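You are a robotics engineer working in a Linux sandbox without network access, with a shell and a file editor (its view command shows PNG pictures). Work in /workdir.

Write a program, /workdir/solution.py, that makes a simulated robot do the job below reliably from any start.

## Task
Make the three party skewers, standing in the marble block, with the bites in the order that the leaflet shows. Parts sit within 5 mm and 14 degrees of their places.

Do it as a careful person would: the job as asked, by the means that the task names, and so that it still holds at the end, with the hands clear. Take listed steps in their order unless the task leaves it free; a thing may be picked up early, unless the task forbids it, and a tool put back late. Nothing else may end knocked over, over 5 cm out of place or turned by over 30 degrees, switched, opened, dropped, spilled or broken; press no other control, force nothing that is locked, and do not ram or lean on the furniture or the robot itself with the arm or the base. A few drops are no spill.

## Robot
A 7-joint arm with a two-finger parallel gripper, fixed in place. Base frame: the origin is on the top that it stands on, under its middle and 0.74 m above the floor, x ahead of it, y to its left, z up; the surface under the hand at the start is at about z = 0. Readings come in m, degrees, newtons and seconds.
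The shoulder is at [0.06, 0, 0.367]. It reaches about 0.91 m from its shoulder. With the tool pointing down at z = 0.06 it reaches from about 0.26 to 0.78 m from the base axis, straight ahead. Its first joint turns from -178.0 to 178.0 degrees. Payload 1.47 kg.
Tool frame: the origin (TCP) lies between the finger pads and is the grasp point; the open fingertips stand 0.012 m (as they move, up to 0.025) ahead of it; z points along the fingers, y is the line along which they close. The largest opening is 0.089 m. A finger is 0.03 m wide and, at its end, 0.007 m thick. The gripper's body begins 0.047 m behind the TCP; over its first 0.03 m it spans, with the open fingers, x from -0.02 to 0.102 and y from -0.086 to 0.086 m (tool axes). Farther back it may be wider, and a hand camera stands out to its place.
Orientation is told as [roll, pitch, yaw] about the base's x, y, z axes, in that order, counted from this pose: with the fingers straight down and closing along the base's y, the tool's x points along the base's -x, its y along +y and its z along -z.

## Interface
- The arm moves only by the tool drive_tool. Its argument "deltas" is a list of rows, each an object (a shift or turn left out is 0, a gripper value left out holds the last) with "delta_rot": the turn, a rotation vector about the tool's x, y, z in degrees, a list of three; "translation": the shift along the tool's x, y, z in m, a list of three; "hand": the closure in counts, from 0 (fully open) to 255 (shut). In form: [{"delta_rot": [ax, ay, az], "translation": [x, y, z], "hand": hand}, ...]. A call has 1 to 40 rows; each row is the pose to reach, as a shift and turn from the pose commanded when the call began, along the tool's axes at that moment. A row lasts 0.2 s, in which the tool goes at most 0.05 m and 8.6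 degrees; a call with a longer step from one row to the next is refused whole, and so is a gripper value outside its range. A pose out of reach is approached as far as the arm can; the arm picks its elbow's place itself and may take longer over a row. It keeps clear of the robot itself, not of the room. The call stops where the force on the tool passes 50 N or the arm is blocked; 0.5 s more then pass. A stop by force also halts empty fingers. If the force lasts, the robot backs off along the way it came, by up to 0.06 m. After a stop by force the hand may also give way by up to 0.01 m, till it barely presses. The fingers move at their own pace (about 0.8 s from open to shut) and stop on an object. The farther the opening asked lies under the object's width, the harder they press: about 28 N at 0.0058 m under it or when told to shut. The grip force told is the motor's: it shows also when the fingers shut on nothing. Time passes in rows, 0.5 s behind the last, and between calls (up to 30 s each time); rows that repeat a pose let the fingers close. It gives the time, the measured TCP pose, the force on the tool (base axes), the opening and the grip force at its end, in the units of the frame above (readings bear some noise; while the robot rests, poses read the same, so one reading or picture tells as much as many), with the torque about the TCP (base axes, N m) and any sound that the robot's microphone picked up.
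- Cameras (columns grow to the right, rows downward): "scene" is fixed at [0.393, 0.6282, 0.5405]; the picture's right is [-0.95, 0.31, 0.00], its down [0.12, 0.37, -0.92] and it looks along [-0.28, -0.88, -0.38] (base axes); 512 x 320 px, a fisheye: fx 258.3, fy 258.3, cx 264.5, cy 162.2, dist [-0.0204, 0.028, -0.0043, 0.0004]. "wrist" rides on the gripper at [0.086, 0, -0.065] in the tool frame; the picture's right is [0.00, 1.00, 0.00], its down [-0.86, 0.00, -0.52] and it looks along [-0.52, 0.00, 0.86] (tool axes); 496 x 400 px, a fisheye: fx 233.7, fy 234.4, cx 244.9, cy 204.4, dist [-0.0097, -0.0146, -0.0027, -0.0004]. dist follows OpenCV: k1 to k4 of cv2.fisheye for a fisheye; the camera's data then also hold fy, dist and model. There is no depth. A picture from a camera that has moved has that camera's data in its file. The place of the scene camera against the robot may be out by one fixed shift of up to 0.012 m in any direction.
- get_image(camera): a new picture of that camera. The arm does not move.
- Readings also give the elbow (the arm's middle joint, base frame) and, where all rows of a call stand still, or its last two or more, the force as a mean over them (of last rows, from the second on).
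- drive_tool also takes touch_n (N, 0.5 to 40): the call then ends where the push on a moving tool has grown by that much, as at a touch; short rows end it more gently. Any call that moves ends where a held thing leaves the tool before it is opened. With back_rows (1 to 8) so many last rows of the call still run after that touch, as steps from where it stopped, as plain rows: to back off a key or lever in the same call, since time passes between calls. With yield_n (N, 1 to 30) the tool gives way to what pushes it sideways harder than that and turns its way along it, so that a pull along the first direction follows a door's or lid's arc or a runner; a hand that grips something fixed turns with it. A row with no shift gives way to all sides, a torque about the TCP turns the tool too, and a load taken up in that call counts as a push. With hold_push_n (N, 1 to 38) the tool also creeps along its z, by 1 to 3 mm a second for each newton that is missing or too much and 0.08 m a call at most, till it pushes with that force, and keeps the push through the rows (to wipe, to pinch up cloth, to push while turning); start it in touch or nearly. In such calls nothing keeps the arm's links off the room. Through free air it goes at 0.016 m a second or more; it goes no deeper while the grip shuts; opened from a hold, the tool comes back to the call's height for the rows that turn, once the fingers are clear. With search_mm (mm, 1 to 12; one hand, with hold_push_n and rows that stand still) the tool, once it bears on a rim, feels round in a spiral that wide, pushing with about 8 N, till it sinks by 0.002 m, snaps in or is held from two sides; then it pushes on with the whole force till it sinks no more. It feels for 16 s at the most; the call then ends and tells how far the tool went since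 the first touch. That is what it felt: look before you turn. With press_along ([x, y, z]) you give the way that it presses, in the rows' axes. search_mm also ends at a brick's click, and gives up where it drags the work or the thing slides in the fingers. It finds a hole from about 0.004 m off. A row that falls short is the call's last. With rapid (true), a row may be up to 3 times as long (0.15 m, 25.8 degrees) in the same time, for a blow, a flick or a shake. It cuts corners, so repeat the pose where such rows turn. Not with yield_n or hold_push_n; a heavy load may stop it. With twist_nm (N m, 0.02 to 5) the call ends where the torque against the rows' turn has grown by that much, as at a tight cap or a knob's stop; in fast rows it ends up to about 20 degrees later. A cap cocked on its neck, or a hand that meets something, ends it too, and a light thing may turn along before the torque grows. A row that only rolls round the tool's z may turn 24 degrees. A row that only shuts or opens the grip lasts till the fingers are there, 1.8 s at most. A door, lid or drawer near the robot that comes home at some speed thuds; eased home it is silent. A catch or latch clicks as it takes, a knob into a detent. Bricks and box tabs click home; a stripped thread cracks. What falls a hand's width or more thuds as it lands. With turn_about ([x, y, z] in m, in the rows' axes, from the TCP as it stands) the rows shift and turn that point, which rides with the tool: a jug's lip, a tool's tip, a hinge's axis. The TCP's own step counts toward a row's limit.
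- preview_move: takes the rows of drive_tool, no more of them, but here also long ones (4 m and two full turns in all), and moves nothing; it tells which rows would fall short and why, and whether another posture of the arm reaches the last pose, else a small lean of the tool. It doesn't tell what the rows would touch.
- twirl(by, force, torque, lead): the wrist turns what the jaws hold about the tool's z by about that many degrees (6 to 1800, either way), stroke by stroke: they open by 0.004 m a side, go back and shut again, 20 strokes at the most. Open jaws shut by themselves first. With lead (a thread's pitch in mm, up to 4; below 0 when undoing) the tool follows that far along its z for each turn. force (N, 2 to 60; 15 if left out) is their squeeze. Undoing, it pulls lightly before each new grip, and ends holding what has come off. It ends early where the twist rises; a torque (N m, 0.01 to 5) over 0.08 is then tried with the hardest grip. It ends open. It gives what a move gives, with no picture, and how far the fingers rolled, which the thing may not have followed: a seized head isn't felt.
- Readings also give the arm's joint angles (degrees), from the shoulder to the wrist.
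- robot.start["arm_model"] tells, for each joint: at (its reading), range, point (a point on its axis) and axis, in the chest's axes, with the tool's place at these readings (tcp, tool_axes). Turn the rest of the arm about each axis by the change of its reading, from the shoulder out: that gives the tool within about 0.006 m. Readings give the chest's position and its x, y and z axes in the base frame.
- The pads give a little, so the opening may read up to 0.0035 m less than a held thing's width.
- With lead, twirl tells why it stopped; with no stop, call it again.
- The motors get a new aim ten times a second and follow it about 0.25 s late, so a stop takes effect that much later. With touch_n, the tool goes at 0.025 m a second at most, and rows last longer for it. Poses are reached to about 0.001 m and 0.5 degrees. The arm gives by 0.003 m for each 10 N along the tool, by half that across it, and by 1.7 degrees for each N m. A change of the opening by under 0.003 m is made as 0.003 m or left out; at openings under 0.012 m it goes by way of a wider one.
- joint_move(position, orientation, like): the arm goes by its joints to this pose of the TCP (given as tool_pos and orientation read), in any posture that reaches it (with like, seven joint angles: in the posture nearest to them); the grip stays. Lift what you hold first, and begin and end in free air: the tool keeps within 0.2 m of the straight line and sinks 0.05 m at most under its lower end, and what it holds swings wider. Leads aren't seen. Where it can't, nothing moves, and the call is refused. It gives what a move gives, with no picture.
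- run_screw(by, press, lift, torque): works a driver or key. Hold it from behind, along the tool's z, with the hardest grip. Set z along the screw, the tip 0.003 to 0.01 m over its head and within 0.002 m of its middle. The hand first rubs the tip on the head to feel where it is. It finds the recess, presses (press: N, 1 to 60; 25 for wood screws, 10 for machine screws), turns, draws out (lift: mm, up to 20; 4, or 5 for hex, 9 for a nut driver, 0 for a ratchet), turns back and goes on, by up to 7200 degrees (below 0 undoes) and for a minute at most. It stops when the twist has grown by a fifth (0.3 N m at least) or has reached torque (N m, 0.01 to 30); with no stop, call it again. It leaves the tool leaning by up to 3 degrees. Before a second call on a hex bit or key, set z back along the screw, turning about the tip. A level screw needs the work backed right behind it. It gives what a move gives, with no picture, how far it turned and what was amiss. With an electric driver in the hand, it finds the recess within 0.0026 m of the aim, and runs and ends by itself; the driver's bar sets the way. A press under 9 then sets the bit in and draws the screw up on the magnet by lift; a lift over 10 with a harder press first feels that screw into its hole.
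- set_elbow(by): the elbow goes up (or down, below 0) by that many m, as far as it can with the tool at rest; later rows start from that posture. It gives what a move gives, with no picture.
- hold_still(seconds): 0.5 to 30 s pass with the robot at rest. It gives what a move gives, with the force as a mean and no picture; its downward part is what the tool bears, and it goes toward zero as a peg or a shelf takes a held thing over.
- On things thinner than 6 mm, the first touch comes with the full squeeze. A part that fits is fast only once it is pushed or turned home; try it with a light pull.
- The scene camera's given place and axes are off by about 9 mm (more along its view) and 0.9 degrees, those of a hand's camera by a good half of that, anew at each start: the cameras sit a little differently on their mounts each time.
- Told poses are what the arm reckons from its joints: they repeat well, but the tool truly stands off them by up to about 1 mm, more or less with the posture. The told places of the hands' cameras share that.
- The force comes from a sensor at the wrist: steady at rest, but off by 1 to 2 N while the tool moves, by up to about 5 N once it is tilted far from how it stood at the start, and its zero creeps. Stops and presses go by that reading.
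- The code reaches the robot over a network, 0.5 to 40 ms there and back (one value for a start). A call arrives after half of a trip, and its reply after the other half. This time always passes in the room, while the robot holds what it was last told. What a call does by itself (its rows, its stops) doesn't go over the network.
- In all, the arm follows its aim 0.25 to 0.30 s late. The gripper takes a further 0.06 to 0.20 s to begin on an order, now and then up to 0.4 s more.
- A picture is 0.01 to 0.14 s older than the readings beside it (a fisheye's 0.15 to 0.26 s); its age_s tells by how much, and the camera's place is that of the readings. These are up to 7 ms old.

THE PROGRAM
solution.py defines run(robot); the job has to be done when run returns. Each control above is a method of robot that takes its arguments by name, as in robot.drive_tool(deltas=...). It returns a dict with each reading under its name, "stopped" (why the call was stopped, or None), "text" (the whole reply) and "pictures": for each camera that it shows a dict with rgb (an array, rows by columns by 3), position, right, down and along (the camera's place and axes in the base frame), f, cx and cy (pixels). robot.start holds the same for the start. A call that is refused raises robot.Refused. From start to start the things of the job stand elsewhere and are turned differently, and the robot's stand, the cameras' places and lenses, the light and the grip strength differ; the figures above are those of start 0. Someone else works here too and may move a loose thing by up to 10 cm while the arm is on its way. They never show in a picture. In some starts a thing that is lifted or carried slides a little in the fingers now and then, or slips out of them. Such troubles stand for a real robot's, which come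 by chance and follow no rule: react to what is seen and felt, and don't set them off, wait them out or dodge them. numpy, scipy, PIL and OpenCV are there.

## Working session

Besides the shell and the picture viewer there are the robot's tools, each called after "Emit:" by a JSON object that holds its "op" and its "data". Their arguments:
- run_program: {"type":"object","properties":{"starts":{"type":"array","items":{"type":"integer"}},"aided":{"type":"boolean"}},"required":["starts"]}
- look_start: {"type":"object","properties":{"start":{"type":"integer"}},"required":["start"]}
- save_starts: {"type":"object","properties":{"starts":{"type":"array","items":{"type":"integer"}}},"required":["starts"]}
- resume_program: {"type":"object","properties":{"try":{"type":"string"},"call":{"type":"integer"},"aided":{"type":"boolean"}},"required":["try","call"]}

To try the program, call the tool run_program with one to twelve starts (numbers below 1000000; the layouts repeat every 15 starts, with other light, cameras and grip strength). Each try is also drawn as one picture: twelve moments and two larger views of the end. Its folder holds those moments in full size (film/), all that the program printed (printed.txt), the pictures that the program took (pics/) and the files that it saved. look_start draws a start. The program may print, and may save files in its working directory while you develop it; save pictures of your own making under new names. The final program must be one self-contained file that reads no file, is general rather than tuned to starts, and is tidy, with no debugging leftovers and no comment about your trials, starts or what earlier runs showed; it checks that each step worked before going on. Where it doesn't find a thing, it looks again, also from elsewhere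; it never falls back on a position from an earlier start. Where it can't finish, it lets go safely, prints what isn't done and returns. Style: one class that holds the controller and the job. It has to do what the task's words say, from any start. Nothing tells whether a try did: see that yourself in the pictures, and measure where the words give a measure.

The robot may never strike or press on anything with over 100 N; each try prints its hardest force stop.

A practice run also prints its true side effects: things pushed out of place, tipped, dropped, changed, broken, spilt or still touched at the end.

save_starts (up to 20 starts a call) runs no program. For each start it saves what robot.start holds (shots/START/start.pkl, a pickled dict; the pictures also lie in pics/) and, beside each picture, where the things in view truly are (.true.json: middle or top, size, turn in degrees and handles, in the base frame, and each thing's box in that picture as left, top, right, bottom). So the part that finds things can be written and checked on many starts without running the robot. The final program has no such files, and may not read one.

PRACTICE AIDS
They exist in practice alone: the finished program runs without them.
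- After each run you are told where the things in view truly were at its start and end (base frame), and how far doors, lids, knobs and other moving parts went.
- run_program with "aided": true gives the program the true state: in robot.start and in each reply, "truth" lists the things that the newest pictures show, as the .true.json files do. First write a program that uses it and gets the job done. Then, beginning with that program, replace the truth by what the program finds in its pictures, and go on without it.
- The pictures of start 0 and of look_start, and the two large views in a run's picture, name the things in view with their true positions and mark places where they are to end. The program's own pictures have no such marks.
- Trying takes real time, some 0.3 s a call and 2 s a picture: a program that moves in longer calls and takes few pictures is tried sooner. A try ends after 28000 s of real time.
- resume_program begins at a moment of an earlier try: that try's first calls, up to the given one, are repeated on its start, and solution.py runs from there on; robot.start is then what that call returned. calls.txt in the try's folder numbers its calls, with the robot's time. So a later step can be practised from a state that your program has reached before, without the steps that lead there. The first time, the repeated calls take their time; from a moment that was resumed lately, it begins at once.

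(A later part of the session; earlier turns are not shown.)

Emit:
{"op": "run_program", "data": {"starts": [405,406,407,408,409,410,411,412,413,414,415,416]}}

```text
start 405: the program ran to its end; ended at 660 s after 467 calls; force stops 0; side effects: none; picture: runs/044_start405/film.png
truly, at the start (base frame, m): marble block middle [0.284, 0.358, 0.016], turned -101.0 degrees; party pick middle [0.389, 0.677, 0.074], turned -88.0 degrees; cucumber chunk middle [0.221, 0.612, 0.012], turned -88.0 degrees; mozzarella pearl middle [0.25, 0.082, 0.015], turned -89.0 degrees; pierced tomato middle [0.251, 0.016, 0.016], turned -89.0 degrees; queen olive middle [0.249, 0.148, 0.015], turned -89.0 degrees; party pick middle [0.391, 0.617, 0.074], turned -88.0 degrees; salami chunk middle [0.223, 0.546, 0.012], turned -88.0 degrees; cheddar cube middle [0.219, 0.677, 0.014], turned -88.0 degrees; cucumber chunk middle [0.308, 0.548, 0.012], turned -88.0 degrees; pierced tomato middle [0.339, 0.149, 0.016], turned -89.0 degrees; party pick middle [0.393, 0.557, 0.074], turned -88.0 degrees; cheddar cube middle [0.306, 0.614, 0.014], turned -88.0 degrees; salami chunk middle [0.304, 0.68, 0.012], turned -88.0 degrees; mozzarella pearl middle [0.341, 0.017, 0.015], turned -89.0 degrees; queen olive middle [0.34, 0.083, 0.015], turned -89.0 degrees
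truly, at the end (base frame, m): marble block middle [0.284, 0.358, 0.016], turned -101.0 degrees; party pick middle [0.271, 0.289, 0.078], turned 5.0 degrees; cucumber chunk middle [0.284, 0.358, 0.092], turned -83.0 degrees; mozzarella pearl middle [0.297, 0.427, 0.075], turned -158.0 degrees; pierced tomato middle [0.285, 0.357, 0.112], turned -26.0 degrees; queen olive middle [0.297, 0.427, 0.12], turned -145.0 degrees; party pick middle [0.284, 0.358, 0.078], turned -174.0 degrees; salami chunk middle [0.284, 0.358, 0.056], turned 8.0 degrees; cheddar cube middle [0.285, 0.358, 0.074], turned -11.0 degrees; cucumber chunk middle [0.298, 0.427, 0.056], turned -23.0 degrees; pierced tomato middle [0.297, 0.427, 0.098], turned -174.0 degrees; cheddar cube middle [0.27, 0.289, 0.058], turned 79.0 degrees; salami chunk middle [0.271, 0.289, 0.076], turned -24.0 degrees; mozzarella pearl middle [0.27, 0.289, 0.095], turned -42.0 degrees; queen olive middle [0.271, 0.289, 0.117], turned -55.0 degrees; pick tray middle [0.291, 0.614, 0.009], turned -88.0 degrees
Setback: the cheddar is not where it was
Skewer 1: cucumber, mozzarella, tomato, olive
Skewer 2: salami, cheddar, cucumber, tomato
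Skewer 3: cheddar, salami, mozzarella, olive

start 406: the program ran to its end; ended at 647 s after 442 calls; force stops 0; side effects: none; picture: runs/044_start406/film.png
truly, at the start (base frame, m): marble block middle [0.276, -0.136, 0.016], turned -106.0 degrees; party pick middle [0.369, 0.192, 0.074], turned -85.0 degrees; cucumber chunk middle [0.204, 0.119, 0.012], turned -85.0 degrees; mozzarella pearl middle [0.237, -0.424, 0.015], turned -93.0 degrees; pierced tomato middle [0.234, -0.49, 0.016], turned -93.0 degrees; queen olive middle [0.241, -0.358, 0.015], turned -93.0 degrees; party pick middle [0.374, 0.132, 0.074], turned -85.0 degrees; salami chunk middle [0.21, 0.053, 0.012], turned -85.0 degrees; cheddar cube middle [0.199, 0.184, 0.014], turned -85.0 degrees; cucumber chunk middle [0.294, 0.06, 0.012], turned -85.0 degrees; pierced tomato middle [0.331, -0.363, 0.016], turned -93.0 degrees; party pick middle [0.378, 0.072, 0.074], turned -85.0 degrees; cheddar cube middle [0.289, 0.125, 0.014], turned -85.0 degrees; salami chunk middle [0.284, 0.191, 0.012], turned -85.0 degrees; mozzarella pearl middle [0.323, -0.495, 0.015], turned -93.0 degrees; queen olive middle [0.327, -0.429, 0.015], turned -93.0 degrees
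truly, at the end (base frame, m): marble block middle [0.276, -0.136, 0.016], turned -106.0 degrees; party pick middle [0.257, -0.203, 0.078], turned -158.0 degrees; cucumber chunk middle [0.276, -0.135, 0.092], turned -129.0 degrees; mozzarella pearl middle [0.296, -0.068, 0.075], turned -68.0 degrees; pierced tomato middle [0.277, -0.135, 0.112], turned -20.0 degrees; queen olive middle [0.296, -0.068, 0.12], turned 78.0 degrees; party pick middle [0.276, -0.136, 0.078], turned -146.0 degrees; salami chunk middle [0.276, -0.135, 0.056], turned -174.0 degrees; cheddar cube middle [0.276, -0.135, 0.074], turned -106.0 degrees; cucumber chunk middle [0.295, -0.068, 0.056], turned -178.0 degrees; pierced tomato middle [0.295, -0.069, 0.098], turned -125.0 degrees; party pick middle [0.296, -0.068, 0.078], turned -86.0 degrees; cheddar cube middle [0.257, -0.202, 0.058], turned -107.0 degrees; salami chunk middle [0.257, -0.202, 0.076], turned 154.0 degrees; mozzarella pearl middle [0.257, -0.203, 0.095], turned -138.0 degrees; queen olive middle [0.257, -0.202, 0.117], turned -95.0 degrees
Skewer 1: cucumber, mozzarella, tomato, olive
Skewer 2: salami, cheddar, cucumber, tomato
Skewer 3: cheddar, salami, mozzarella, olive

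start 407: the program ran to its end; ended at 643 s after 452 calls; force stops 0; side effects: none; picture: runs/044_start407/film.png
truly, at the start (base frame, m): marble block middle [0.415, -0.055, 0.016], turned -35.0 degrees; party pick middle [0.308, 0.259, 0.074], turned -45.0 degrees; cucumber chunk middle [0.231, 0.096, 0.012], turned -45.0 degrees; mozzarella pearl middle [0.598, -0.26, 0.015], turned -41.0 degrees; pierced tomato middle [0.648, -0.304, 0.016], turned -41.0 degrees; queen olive middle [0.549, -0.216, 0.015], turned -41.0 degrees; party pick middle [0.351, 0.216, 0.074], turned -45.0 degrees; salami chunk middle [0.277, 0.049, 0.012], turned -45.0 degrees; cheddar cube middle [0.184, 0.143, 0.014], turned -45.0 degrees; cucumber chunk middle [0.337, 0.11, 0.012], turned -45.0 degrees; pierced tomato middle [0.609, -0.149, 0.016], turned -41.0 degrees; party pick middle [0.393, 0.174, 0.074], turned -45.0 degrees; cheddar cube middle [0.291, 0.156, 0.014], turned -45.0 degrees; salami chunk middle [0.244, 0.203, 0.012], turned -45.0 degrees; mozzarella pearl middle [0.707, -0.236, 0.015], turned -41.0 degrees; queen olive middle [0.658, -0.192, 0.015], turned -41.0 degrees
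truly, at the end (base frame, m): marble block middle [0.415, -0.055, 0.016], turned -35.0 degrees; party pick middle [0.473, -0.095, 0.078], turned -89.0 degrees; cucumber chunk middle [0.415, -0.055, 0.092], turned -35.0 degrees; mozzarella pearl middle [0.359, -0.015, 0.075], turned -125.0 degrees; pierced tomato middle [0.415, -0.056, 0.112], turned -138.0 degrees; queen olive middle [0.358, -0.016, 0.12], turned -139.0 degrees; party pick middle [0.415, -0.056, 0.078], turned -92.0 degrees; salami chunk middle [0.415, -0.055, 0.056], turned -6.0 degrees; cheddar cube middle [0.415, -0.055, 0.074], turned -35.0 degrees; cucumber chunk middle [0.358, -0.015, 0.056], turned 70.0 degrees; pierced tomato middle [0.358, -0.016, 0.098], turned -87.0 degrees; cheddar cube middle [0.473, -0.095, 0.058], turned 54.0 degrees; salami chunk middle [0.472, -0.095, 0.076], turned -123.0 degrees; mozzarella pearl middle [0.472, -0.095, 0.095], turned -135.0 degrees; queen olive middle [0.472, -0.096, 0.117], turned -58.0 degrees; bite tray middle [0.628, -0.226, 0.006], turned -41.0 degrees
Skewer 1: cucumber, mozzarella, tomato, olive
Skewer 2: salami, cheddar, cucumber, tomato
Skewer 3: cheddar, salami, mozzarella, olive

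start 408: the program ran to its end; ended at 630 s after 443 calls; force stops 0; side effects: none; picture: runs/044_start408/film.png
truly, at the start (base frame, m): marble block middle [0.439, 0.076, 0.016], turned -141.0 degrees; party pick middle [0.74, 0.205, 0.074], turned -145.0 degrees; cucumber chunk middle [0.594, 0.31, 0.012], turned -145.0 degrees; mozzarella pearl middle [0.249, -0.095, 0.015], turned -134.0 degrees; pierced tomato middle [0.202, -0.142, 0.016], turned -134.0 degrees; queen olive middle [0.295, -0.047, 0.015], turned -134.0 degrees; party pick middle [0.69, 0.17, 0.074], turned -145.0 degrees; salami chunk middle [0.539, 0.273, 0.012], turned -145.0 degrees; cheddar cube middle [0.648, 0.348, 0.014], turned -145.0 degrees; cucumber chunk middle [0.588, 0.203, 0.012], turned -145.0 degrees; pierced tomato middle [0.359, -0.11, 0.016], turned -134.0 degrees; party pick middle [0.641, 0.136, 0.074], turned -145.0 degrees; cheddar cube middle [0.642, 0.24, 0.014], turned -145.0 degrees; salami chunk middle [0.696, 0.278, 0.012], turned -145.0 degrees; mozzarella pearl middle [0.267, -0.205, 0.015], turned -134.0 degrees; queen olive middle [0.313, -0.158, 0.015], turned -134.0 degrees
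truly, at the end (base frame, m): marble block middle [0.439, 0.076, 0.016], turned -141.0 degrees; party pick middle [0.385, 0.032, 0.078], turned -88.0 degrees; cucumber chunk middle [0.44, 0.077, 0.092], turned -135.0 degrees; mozzarella pearl middle [0.494, 0.121, 0.075], turned 164.0 degrees; pierced tomato middle [0.439, 0.076, 0.112], turned -94.0 degrees; queen olive middle [0.493, 0.12, 0.12], turned 175.0 degrees; party pick middle [0.439, 0.076, 0.078], turned -90.0 degrees; salami chunk middle [0.439, 0.077, 0.056], turned -46.0 degrees; cheddar cube middle [0.439, 0.076, 0.074], turned -51.0 degrees; cucumber chunk middle [0.493, 0.121, 0.056], turned -14.0 degrees; pierced tomato middle [0.494, 0.12, 0.098], turned 145.0 degrees; cheddar cube middle [0.385, 0.031, 0.058], turned -141.0 degrees; salami chunk middle [0.386, 0.032, 0.076], turned -60.0 degrees; mozzarella pearl middle [0.386, 0.032, 0.095], turned -83.0 degrees; queen olive middle [0.385, 0.032, 0.117], turned -76.0 degrees; pick tray middle [0.633, 0.253, 0.009], turned -145.0 degrees
Skewer 1: cucumber, mozzarella, tomato, olive
Skewer 2: salami, cheddar, cucumber, tomato
Skewer 3: cheddar, salami, mozzarella, olive

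start 409: the program ran to its end; ended at 1722 s after 1034 calls; force stops 0; side effects: none; picture: runs/044_start409/film.png
truly, at the start (base frame, m): marble block middle [0.452, -0.052, 0.016], turned -73.0 degrees; party pick middle [0.296, 0.246, 0.074], turned -40.0 degrees; cucumber chunk middle [0.232, 0.077, 0.012], turned -40.0 degrees; mozzarella pearl middle [0.606, -0.273, 0.015], turned -40.0 degrees; pierced tomato middle [0.656, -0.316, 0.016], turned -40.0 degrees; queen olive middle [0.555, -0.231, 0.015], turned -40.0 degrees; party pick middle [0.342, 0.207, 0.074], turned -40.0 degrees; salami chunk middle [0.283, 0.035, 0.012], turned -40.0 degrees; cheddar cube middle [0.182, 0.12, 0.014], turned -40.0 degrees; cucumber chunk middle [0.337, 0.1, 0.012], turned -40.0 degrees; pierced tomato middle [0.614, -0.162, 0.016], turned -40.0 degrees; party pick middle [0.388, 0.169, 0.074], turned -40.0 degrees; cheddar cube middle [0.287, 0.142, 0.014], turned -40.0 degrees; salami chunk middle [0.236, 0.185, 0.012], turned -40.0 degrees; mozzarella pearl middle [0.714, -0.247, 0.015], turned -40.0 degrees; queen olive middle [0.664, -0.205, 0.015], turned -40.0 degrees
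truly, at the end (base frame, m): marble block middle [0.452, -0.052, 0.016], turned -73.0 degrees; party pick middle [0.473, -0.119, 0.078], turned -55.0 degrees; cucumber chunk middle [0.457, -0.005, 0.04], turned 62.0 degrees; mozzarella pearl middle [0.431, 0.016, 0.075], turned -150.0 degrees; pierced tomato middle [0.656, -0.316, 0.016], turned -40.0 degrees; queen olive middle [0.432, 0.015, 0.12], turned -146.0 degrees; party pick middle [0.452, -0.052, 0.078], turned -129.0 degrees; salami chunk middle [0.452, -0.052, 0.056], turned 22.0 degrees; cheddar cube middle [0.452, -0.052, 0.074], turned 94.0 degrees; cucumber chunk middle [0.431, 0.016, 0.056], turned -7.0 degrees; pierced tomato middle [0.431, 0.015, 0.098], turned -109.0 degrees; cheddar cube middle [0.472, -0.119, 0.058], turned -73.0 degrees; salami chunk middle [0.473, -0.119, 0.076], turned -9.0 degrees; mozzarella pearl middle [0.473, -0.118, 0.095], turned 19.0 degrees; queen olive middle [0.473, -0.118, 0.117], turned -84.0 degrees; party skewers leaflet middle [0.653, 0.141, 0.133], turned -43.0 degrees
Setback: the pick is not in the fingers
Setback: the cheddar is not in the fingers
Setback: the cucumber is not in the fingers
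Setback: the cucumber is not on its seat
Setback: the cucumber cannot be reached
Setback: the cucumber cannot be reached
Setback: no cucumber is in sight
Setback: no cucumber is in sight
Setback: no cucumber is in sight
Setback: the cucumber cannot be reached
Setback: no cucumber is in sight
Setback: no cucumber is in sight
Setback: no cucumber is in sight
Setback: the cucumber cannot be reached
Skewer 1: cucumber, mozzarella, tomato, olive
Skewer 2: not done, it lacks cucumber, tomato
Skewer 3: cheddar, salami, mozzarella, olive

start 410: the program ran to its end; ended at 626 s after 453 calls; force stops 0; side effects: none; picture: runs/044_start410/film.png
truly, at the start (base frame, m): marble block middle [0.471, -0.07, 0.016], turned -44.0 degrees; party pick middle [0.317, 0.216, 0.074], turned -41.0 degrees; cucumber chunk middle [0.249, 0.049, 0.012], turned -41.0 degrees; mozzarella pearl middle [0.636, -0.289, 0.015], turned -42.0 degrees; pierced tomato middle [0.685, -0.333, 0.016], turned -42.0 degrees; queen olive middle [0.587, -0.245, 0.015], turned -42.0 degrees; party pick middle [0.362, 0.177, 0.074], turned -41.0 degrees; salami chunk middle [0.298, 0.006, 0.012], turned -41.0 degrees; cheddar cube middle [0.2, 0.093, 0.014], turned -41.0 degrees; cucumber chunk middle [0.355, 0.069, 0.012], turned -41.0 degrees; pierced tomato middle [0.648, -0.178, 0.016], turned -42.0 degrees; party pick middle [0.407, 0.137, 0.074], turned -41.0 degrees; cheddar cube middle [0.305, 0.113, 0.014], turned -41.0 degrees; salami chunk middle [0.256, 0.157, 0.012], turned -41.0 degrees; mozzarella pearl middle [0.746, -0.266, 0.015], turned -42.0 degrees; queen olive middle [0.697, -0.222, 0.015], turned -42.0 degrees
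truly, at the end (base frame, m): marble block middle [0.471, -0.07, 0.016], turned -44.0 degrees; cucumber chunk middle [0.47, -0.07, 0.092], turned -12.0 degrees; mozzarella pearl middle [0.42, -0.021, 0.075], turned -133.0 degrees; pierced tomato middle [0.47, -0.07, 0.112], turned -131.0 degrees; queen olive middle [0.42, -0.022, 0.12], turned -148.0 degrees; party pick middle [0.471, -0.07, 0.078], turned -115.0 degrees; salami chunk middle [0.471, -0.07, 0.056], turned 50.0 degrees; cheddar cube middle [0.471, -0.07, 0.074], turned 46.0 degrees; cucumber chunk middle [0.42, -0.021, 0.056], turned -70.0 degrees; pierced tomato middle [0.42, -0.021, 0.098], turned -97.0 degrees; party pick middle [0.42, -0.021, 0.078], turned -100.0 degrees; cheddar cube middle [0.521, -0.118, 0.058], turned 46.0 degrees; salami chunk middle [0.521, -0.118, 0.076], turned 38.0 degrees; mozzarella pearl middle [0.521, -0.118, 0.095], turned -146.0 degrees; queen olive middle [0.521, -0.118, 0.117], turned -70.0 degrees; pick tray middle [0.295, 0.102, 0.009], turned -41.0 degrees
Skewer 1: cucumber, mozzarella, tomato, olive
Skewer 2: salami, cheddar, cucumber, tomato
Skewer 3: cheddar, salami, mozzarella, olive

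start 411: the program ran to its end; ended at 662 s after 478 calls; force stops 0; side effects: none; picture: runs/044_start411/film.png
truly, at the start (base frame, m): marble block middle [0.456, 0.28, 0.016], turned -7.0 degrees; party pick middle [0.142, 0.394, 0.074], turned 2.0 degrees; cucumber chunk middle [0.206, 0.225, 0.012], turned 2.0 degrees; mozzarella pearl middle [0.701, 0.24, 0.015], turned -3.0 degrees; pierced tomato middle [0.767, 0.237, 0.016], turned -3.0 degrees; queen olive middle [0.635, 0.244, 0.015], turned -3.0 degrees; party pick middle [0.201, 0.395, 0.074], turned 2.0 degrees; salami chunk middle [0.272, 0.227, 0.012], turned 2.0 degrees; cheddar cube middle [0.14, 0.224, 0.014], turned 2.0 degrees; cucumber chunk middle [0.27, 0.312, 0.012], turned 2.0 degrees; pierced tomato middle [0.64, 0.334, 0.016], turned -3.0 degrees; party pick middle [0.261, 0.397, 0.074], turned 2.0 degrees; cheddar cube middle [0.204, 0.31, 0.014], turned 2.0 degrees; salami chunk middle [0.138, 0.309, 0.012], turned 2.0 degrees; mozzarella pearl middle [0.772, 0.327, 0.015], turned -3.0 degrees; queen olive middle [0.706, 0.33, 0.015], turned -3.0 degrees
truly, at the end (base frame, m): marble block middle [0.456, 0.28, 0.016], turned -7.0 degrees; party pick middle [0.526, 0.272, 0.078], turned -5.0 degrees; cucumber chunk middle [0.457, 0.28, 0.092], turned -22.0 degrees; mozzarella pearl middle [0.387, 0.288, 0.075], turned -56.0 degrees; pierced tomato middle [0.457, 0.28, 0.112], turned -99.0 degrees; queen olive middle [0.387, 0.288, 0.12], turned -38.0 degrees; party pick middle [0.456, 0.28, 0.078], turned -62.0 degrees; salami chunk middle [0.457, 0.279, 0.056], turned 107.0 degrees; cheddar cube middle [0.456, 0.28, 0.074], turned -6.0 degrees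; cucumber chunk middle [0.387, 0.287, 0.056], turned -58.0 degrees; pierced tomato middle [0.387, 0.288, 0.098], turned -68.0 degrees; cheddar cube middle [0.526, 0.272, 0.058], turned 83.0 degrees; salami chunk middle [0.526, 0.272, 0.076], turned -90.0 degrees; mozzarella pearl middle [0.526, 0.272, 0.095], turned -115.0 degrees; queen olive middle [0.526, 0.272, 0.117], turned -72.0 degrees; bite tray middle [0.704, 0.285, 0.006], turned -3.0 degrees
Setback: the cheddar is not where it was
Skewer 1: cucumber, mozzarella, tomato, olive
Skewer 2: salami, cheddar, cucumber, tomato
Skewer 3: cheddar, salami, mozzarella, olive

start 412: the program ran to its end; ended at 716 s after 509 calls; force stops 0; side effects: none; picture: runs/044_start412/film.png
truly, at the start (base frame, m): marble block middle [0.422, -0.053, 0.016], turned -43.0 degrees; party pick middle [0.295, 0.265, 0.074], turned -43.0 degrees; cucumber chunk middle [0.222, 0.1, 0.012], turned -43.0 degrees; mozzarella pearl middle [0.609, -0.247, 0.015], turned -45.0 degrees; pierced tomato middle [0.655, -0.293, 0.016], turned -45.0 degrees; queen olive middle [0.562, -0.2, 0.015], turned -45.0 degrees; party pick middle [0.338, 0.224, 0.074], turned -43.0 degrees; salami chunk middle [0.27, 0.055, 0.012], turned -43.0 degrees; cheddar cube middle [0.174, 0.146, 0.014], turned -43.0 degrees; cucumber chunk middle [0.328, 0.117, 0.012], turned -43.0 degrees; pierced tomato middle [0.626, -0.136, 0.016], turned -45.0 degrees; party pick middle [0.382, 0.183, 0.074], turned -43.0 degrees; cheddar cube middle [0.28, 0.162, 0.014], turned -43.0 degrees; salami chunk middle [0.232, 0.207, 0.012], turned -43.0 degrees; mozzarella pearl middle [0.719, -0.23, 0.015], turned -45.0 degrees; queen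 olive middle [0.672, -0.183, 0.015], turned -45.0 degrees
truly, at the end (base frame, m): marble block middle [0.422, -0.053, 0.016], turned -43.0 degrees; party pick middle [0.473, -0.102, 0.078], turned -167.0 degrees; cucumber chunk middle [0.422, -0.054, 0.092], turned -24.0 degrees; mozzarella pearl middle [0.371, -0.005, 0.075], turned -142.0 degrees; pierced tomato middle [0.422, -0.054, 0.112], turned -133.0 degrees; queen olive middle [0.371, -0.006, 0.12], turned -157.0 degrees; party pick middle [0.422, -0.053, 0.078], turned -133.0 degrees; salami chunk middle [0.421, -0.054, 0.056], turned 7.0 degrees; cheddar cube middle [0.423, -0.053, 0.074], turned -133.0 degrees; cucumber chunk middle [0.371, -0.005, 0.056], turned 48.0 degrees; pierced tomato middle [0.371, -0.006, 0.098], turned -101.0 degrees; cheddar cube middle [0.473, -0.102, 0.058], turned -43.0 degrees; salami chunk middle [0.473, -0.102, 0.076], turned -127.0 degrees; mozzarella pearl middle [0.473, -0.102, 0.095], turned -148.0 degrees; queen olive middle [0.474, -0.102, 0.117], turned -72.0 degrees; bite tray middle [0.641, -0.215, 0.006], turned -45.0 degrees
Setback: the cheddar is not where it was
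Setback: the cheddar is not in the fingers
Skewer 1: cucumber, mozzarella, tomato, olive
Skewer 2: salami, cheddar, cucumber, tomato
Skewer 3: cheddar, salami, mozzarella, olive

start 413: the program ran to its end; ended at 661 s after 446 calls; force stops 0; side effects: none; picture: runs/044_start413/film.png
truly, at the start (base frame, m): marble block middle [0.286, 0.146, 0.016], turned -114.0 degrees; party pick middle [0.362, 0.495, 0.074], turned -84.0 degrees; cucumber chunk middle [0.2, 0.416, 0.012], turned -84.0 degrees; mozzarella pearl middle [0.241, -0.127, 0.015], turned -85.0 degrees; pierced tomato middle [0.247, -0.193, 0.016], turned -85.0 degrees; queen olive middle [0.235, -0.061, 0.015], turned -85.0 degrees; party pick middle [0.368, 0.435, 0.074], turned -84.0 degrees; salami chunk middle [0.207, 0.351, 0.012], turned -84.0 degrees; cheddar cube middle [0.192, 0.482, 0.014], turned -84.0 degrees; cucumber chunk middle [0.291, 0.36, 0.012], turned -84.0 degrees; pierced tomato middle [0.325, -0.053, 0.016], turned -85.0 degrees; party pick middle [0.375, 0.376, 0.074], turned -84.0 degrees; cheddar cube middle [0.284, 0.426, 0.014], turned -84.0 degrees; salami chunk middle [0.277, 0.492, 0.012], turned -84.0 degrees; mozzarella pearl middle [0.336, -0.185, 0.015], turned -85.0 degrees; queen olive middle [0.331, -0.119, 0.015], turned -85.0 degrees
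truly, at the end (base frame, m): marble block middle [0.286, 0.146, 0.016], turned -114.0 degrees; party pick middle [0.257, 0.082, 0.078], turned -62.0 degrees; cucumber chunk middle [0.285, 0.146, 0.092], turned -107.0 degrees; mozzarella pearl middle [0.314, 0.21, 0.075], turned -19.0 degrees; pierced tomato middle [0.285, 0.146, 0.112], turned -34.0 degrees; queen olive middle [0.314, 0.21, 0.12], turned -48.0 degrees; party pick middle [0.286, 0.146, 0.078], turned -62.0 degrees; salami chunk middle [0.285, 0.146, 0.056], turned 0.0 degrees; cheddar cube middle [0.285, 0.146, 0.074], turned -114.0 degrees; cucumber chunk middle [0.313, 0.21, 0.056], turned -48.0 degrees; pierced tomato middle [0.314, 0.21, 0.098], turned -18.0 degrees; cheddar cube middle [0.257, 0.081, 0.058], turned -114.0 degrees; salami chunk middle [0.258, 0.081, 0.076], turned 132.0 degrees; mozzarella pearl middle [0.257, 0.082, 0.095], turned -34.0 degrees; queen olive middle [0.257, 0.082, 0.117], turned -33.0 degrees; party skewers leaflet middle [0.556, 0.147, 0.133], turned -92.0 degrees
Skewer 1: cucumber, mozzarella, tomato, olive
Skewer 2: salami, cheddar, cucumber, tomato
Skewer 3: cheddar, salami, mozzarella, olive

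start 414: the program ran to its end; ended at 626 s after 464 calls; force stops 0; side effects: none; picture: runs/044_start414/film.png
truly, at the start (base frame, m): marble block middle [0.438, -0.062, 0.016], turned -61.0 degrees; party pick middle [0.311, 0.236, 0.074], turned -44.0 degrees; cucumber chunk middle [0.235, 0.072, 0.012], turned -44.0 degrees; mozzarella pearl middle [0.611, -0.258, 0.015], turned -47.0 degrees; pierced tomato middle [0.657, -0.306, 0.016], turned -47.0 degrees; queen olive middle [0.566, -0.21, 0.015], turned -47.0 degrees; party pick middle [0.354, 0.194, 0.074], turned -44.0 degrees; salami chunk middle [0.283, 0.026, 0.012], turned -44.0 degrees; cheddar cube middle [0.188, 0.118, 0.014], turned -44.0 degrees; cucumber chunk middle [0.342, 0.087, 0.012], turned -44.0 degrees; pierced tomato middle [0.631, -0.148, 0.016], turned -47.0 degrees; party pick middle [0.397, 0.152, 0.074], turned -44.0 degrees; cheddar cube middle [0.295, 0.133, 0.014], turned -44.0 degrees; salami chunk middle [0.247, 0.179, 0.012], turned -44.0 degrees; mozzarella pearl middle [0.722, -0.244, 0.015], turned -47.0 degrees; queen olive middle [0.676, -0.196, 0.015], turned -47.0 degrees
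truly, at the end (base frame, m): marble block middle [0.438, -0.062, 0.016], turned -61.0 degrees; party pick middle [0.472, -0.124, 0.078], turned -151.0 degrees; cucumber chunk middle [0.438, -0.063, 0.092], turned -32.0 degrees; mozzarella pearl middle [0.405, 0.0, 0.075], turned -138.0 degrees; pierced tomato middle [0.439, -0.062, 0.112], turned -152.0 degrees; queen olive middle [0.404, -0.001, 0.12], turned -113.0 degrees; party pick middle [0.438, -0.063, 0.078], turned -119.0 degrees; salami chunk middle [0.438, -0.063, 0.056], turned 46.0 degrees; cheddar cube middle [0.438, -0.063, 0.074], turned -61.0 degrees; cucumber chunk middle [0.405, -0.002, 0.056], turned 22.0 degrees; pierced tomato middle [0.405, -0.001, 0.098], turned -107.0 degrees; cheddar cube middle [0.472, -0.124, 0.058], turned -61.0 degrees; salami chunk middle [0.472, -0.124, 0.076], turned -164.0 degrees; mozzarella pearl middle [0.472, -0.124, 0.095], turned -152.0 degrees; queen olive middle [0.472, -0.124, 0.117], turned -91.0 degrees; bite tray middle [0.644, -0.227, 0.006], turned -47.0 degrees
Skewer 1: cucumber, mozzarella, tomato, olive
Skewer 2: salami, cheddar, cucumber, tomato
Skewer 3: cheddar, salami, mozzarella, olive

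start 415: the program ran to its end; ended at 643 s after 466 calls; force stops 0; side effects: none; picture: runs/044_start415/film.png
truly, at the start (base frame, m): marble block middle [0.437, -0.067, 0.016], turned -51.0 degrees; party pick middle [0.301, 0.238, 0.074], turned -48.0 degrees; cucumber chunk middle [0.214, 0.08, 0.012], turned -48.0 degrees; mozzarella pearl middle [0.61, -0.267, 0.015], turned -46.0 degrees; pierced tomato middle [0.656, -0.315, 0.016], turned -46.0 degrees; queen olive middle [0.565, -0.219, 0.015], turned -46.0 degrees; party pick middle [0.341, 0.193, 0.074], turned -48.0 degrees; salami chunk middle [0.258, 0.031, 0.012], turned -48.0 degrees; cheddar cube middle [0.17, 0.129, 0.014], turned -48.0 degrees; cucumber chunk middle [0.322, 0.088, 0.012], turned -48.0 degrees; pierced tomato middle [0.63, -0.157, 0.016], turned -46.0 degrees; party pick middle [0.381, 0.149, 0.074], turned -48.0 degrees; cheddar cube middle [0.278, 0.137, 0.014], turned -48.0 degrees; salami chunk middle [0.234, 0.186, 0.012], turned -48.0 degrees; mozzarella pearl middle [0.721, -0.253, 0.015], turned -46.0 degrees; queen olive middle [0.675, -0.205, 0.015], turned -46.0 degrees
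truly, at the end (base frame, m): marble block middle [0.437, -0.067, 0.016], turned -51.0 degrees; party pick middle [0.481, -0.121, 0.078], turned -179.0 degrees; cucumber chunk middle [0.437, -0.066, 0.092], turned -56.0 degrees; mozzarella pearl middle [0.393, -0.012, 0.075], turned -145.0 degrees; pierced tomato middle [0.437, -0.066, 0.112], turned -149.0 degrees; queen olive middle [0.393, -0.012, 0.12], turned -83.0 degrees; party pick middle [0.437, -0.067, 0.078], turned -142.0 degrees; salami chunk middle [0.437, -0.066, 0.056], turned 35.0 degrees; cheddar cube middle [0.436, -0.066, 0.074], turned -52.0 degrees; cucumber chunk middle [0.392, -0.012, 0.056], turned 21.0 degrees; pierced tomato middle [0.393, -0.012, 0.098], turned -112.0 degrees; cheddar cube middle [0.48, -0.122, 0.058], turned -52.0 degrees; salami chunk middle [0.48, -0.121, 0.076], turned -124.0 degrees; mozzarella pearl middle [0.481, -0.121, 0.095], turned -143.0 degrees; queen olive middle [0.48, -0.122, 0.117], turned -81.0 degrees; pick tray middle [0.266, 0.127, 0.009], turned -48.0 degrees
Setback: the cucumber is not where it was
Skewer 1: cucumber, mozzarella, tomato, olive
Skewer 2: salami, cheddar, cucumber, tomato
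Skewer 3: cheddar, salami, mozzarella, olive

start 416: the program ran to its end; ended at 642 s after 458 calls; force stops 0; side effects: none; picture: runs/044_start416/film.png
truly, at the start (base frame, m): marble block middle [0.472, -0.086, 0.016], turned -57.0 degrees; party pick middle [0.309, 0.223, 0.074], turned -40.0 degrees; cucumber chunk middle [0.246, 0.054, 0.012], turned -40.0 degrees; mozzarella pearl middle [0.644, -0.282, 0.015], turned -45.0 degrees; pierced tomato middle [0.691, -0.329, 0.016], turned -45.0 degrees; queen olive middle [0.598, -0.235, 0.015], turned -45.0 degrees; party pick middle [0.355, 0.185, 0.074], turned -40.0 degrees; salami chunk middle [0.296, 0.012, 0.012], turned -40.0 degrees; cheddar cube middle [0.195, 0.097, 0.014], turned -40.0 degrees; cucumber chunk middle [0.351, 0.077, 0.012], turned -40.0 degrees; pierced tomato middle [0.661, -0.172, 0.016], turned -45.0 degrees; party pick middle [0.401, 0.146, 0.074], turned -40.0 degrees; cheddar cube middle [0.3, 0.119, 0.014], turned -40.0 degrees; salami chunk middle [0.25, 0.162, 0.012], turned -40.0 degrees; mozzarella pearl middle [0.754, -0.265, 0.015], turned -45.0 degrees; queen olive middle [0.708, -0.218, 0.015], turned -45.0 degrees
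truly, at the end (base frame, m): marble block middle [0.472, -0.086, 0.016], turned -57.0 degrees; party pick middle [0.51, -0.144, 0.078], turned -37.0 degrees; cucumber chunk middle [0.471, -0.085, 0.092], turned -27.0 degrees; mozzarella pearl middle [0.433, -0.026, 0.075], turned -153.0 degrees; pierced tomato middle [0.471, -0.085, 0.112], turned -153.0 degrees; queen olive middle [0.433, -0.027, 0.12], turned -93.0 degrees; party pick middle [0.471, -0.085, 0.078], turned -125.0 degrees; salami chunk middle [0.472, -0.085, 0.056], turned 39.0 degrees; cheddar cube middle [0.471, -0.086, 0.074], turned 33.0 degrees; cucumber chunk middle [0.432, -0.027, 0.056], turned -50.0 degrees; pierced tomato middle [0.433, -0.027, 0.098], turned -112.0 degrees; cheddar cube middle [0.511, -0.144, 0.058], turned 34.0 degrees; salami chunk middle [0.51, -0.144, 0.076], turned -151.0 degrees; mozzarella pearl middle [0.51, -0.144, 0.095], turned -147.0 degrees; queen olive middle [0.51, -0.144, 0.117], turned -83.0 degrees; pick tray middle [0.291, 0.108, 0.009], turned -40.0 degrees
Setback: the cucumber is not where it was
Skewer 1: cucumber, mozzarella, tomato, olive
Skewer 2: salami, cheddar, cucumber, tomato
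Skewer 3: cheddar, salami, mozzarella, olive
```

```bash
cd /workdir; cmp solution.py dev/final_044.py && echo same; ls runs | tail -15; ls runs/044_start409; cat runs/044_start409/printed.txt; wc -l dev/p*.py
```

```text
same
043_start211
043_start214
043_start219
044_start405
044_start406
044_start407
044_start408
044_start409
044_start410
044_start411
044_start412
044_start413
044_start414
044_start415
044_start416
calls.txt
film
film.png
pics
printed.txt
solution.py
Setback: the pick is not in the fingers
Setback: the cheddar is not in the fingers
Setback: the cucumber is not in the fingers
Setback: the cucumber is not on its seat
Setback: the cucumber cannot be reached
Setback: the cucumber cannot be reached
Setback: no cucumber is in sight
Setback: no cucumber is in sight
Setback: no cucumber is in sight
Setback: the cucumber cannot be reached
Setback: no cucumber is in sight
Setback: no cucumber is in sight
Setback: no cucumber is in sight
Setback: the cucumber cannot be reached
Skewer 1: cucumber, mozzarella, tomato, olive
Skewer 2: not done, it lacks cucumber, tomato
Skewer 3: cheddar, salami, mozzarella, olive
  184 dev/p0.py
  477 dev/p1.py
  388 dev/p2.py
  550 dev/p3.py
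    6 dev/pack.py
    8 dev/pm.py
 1613 total
```

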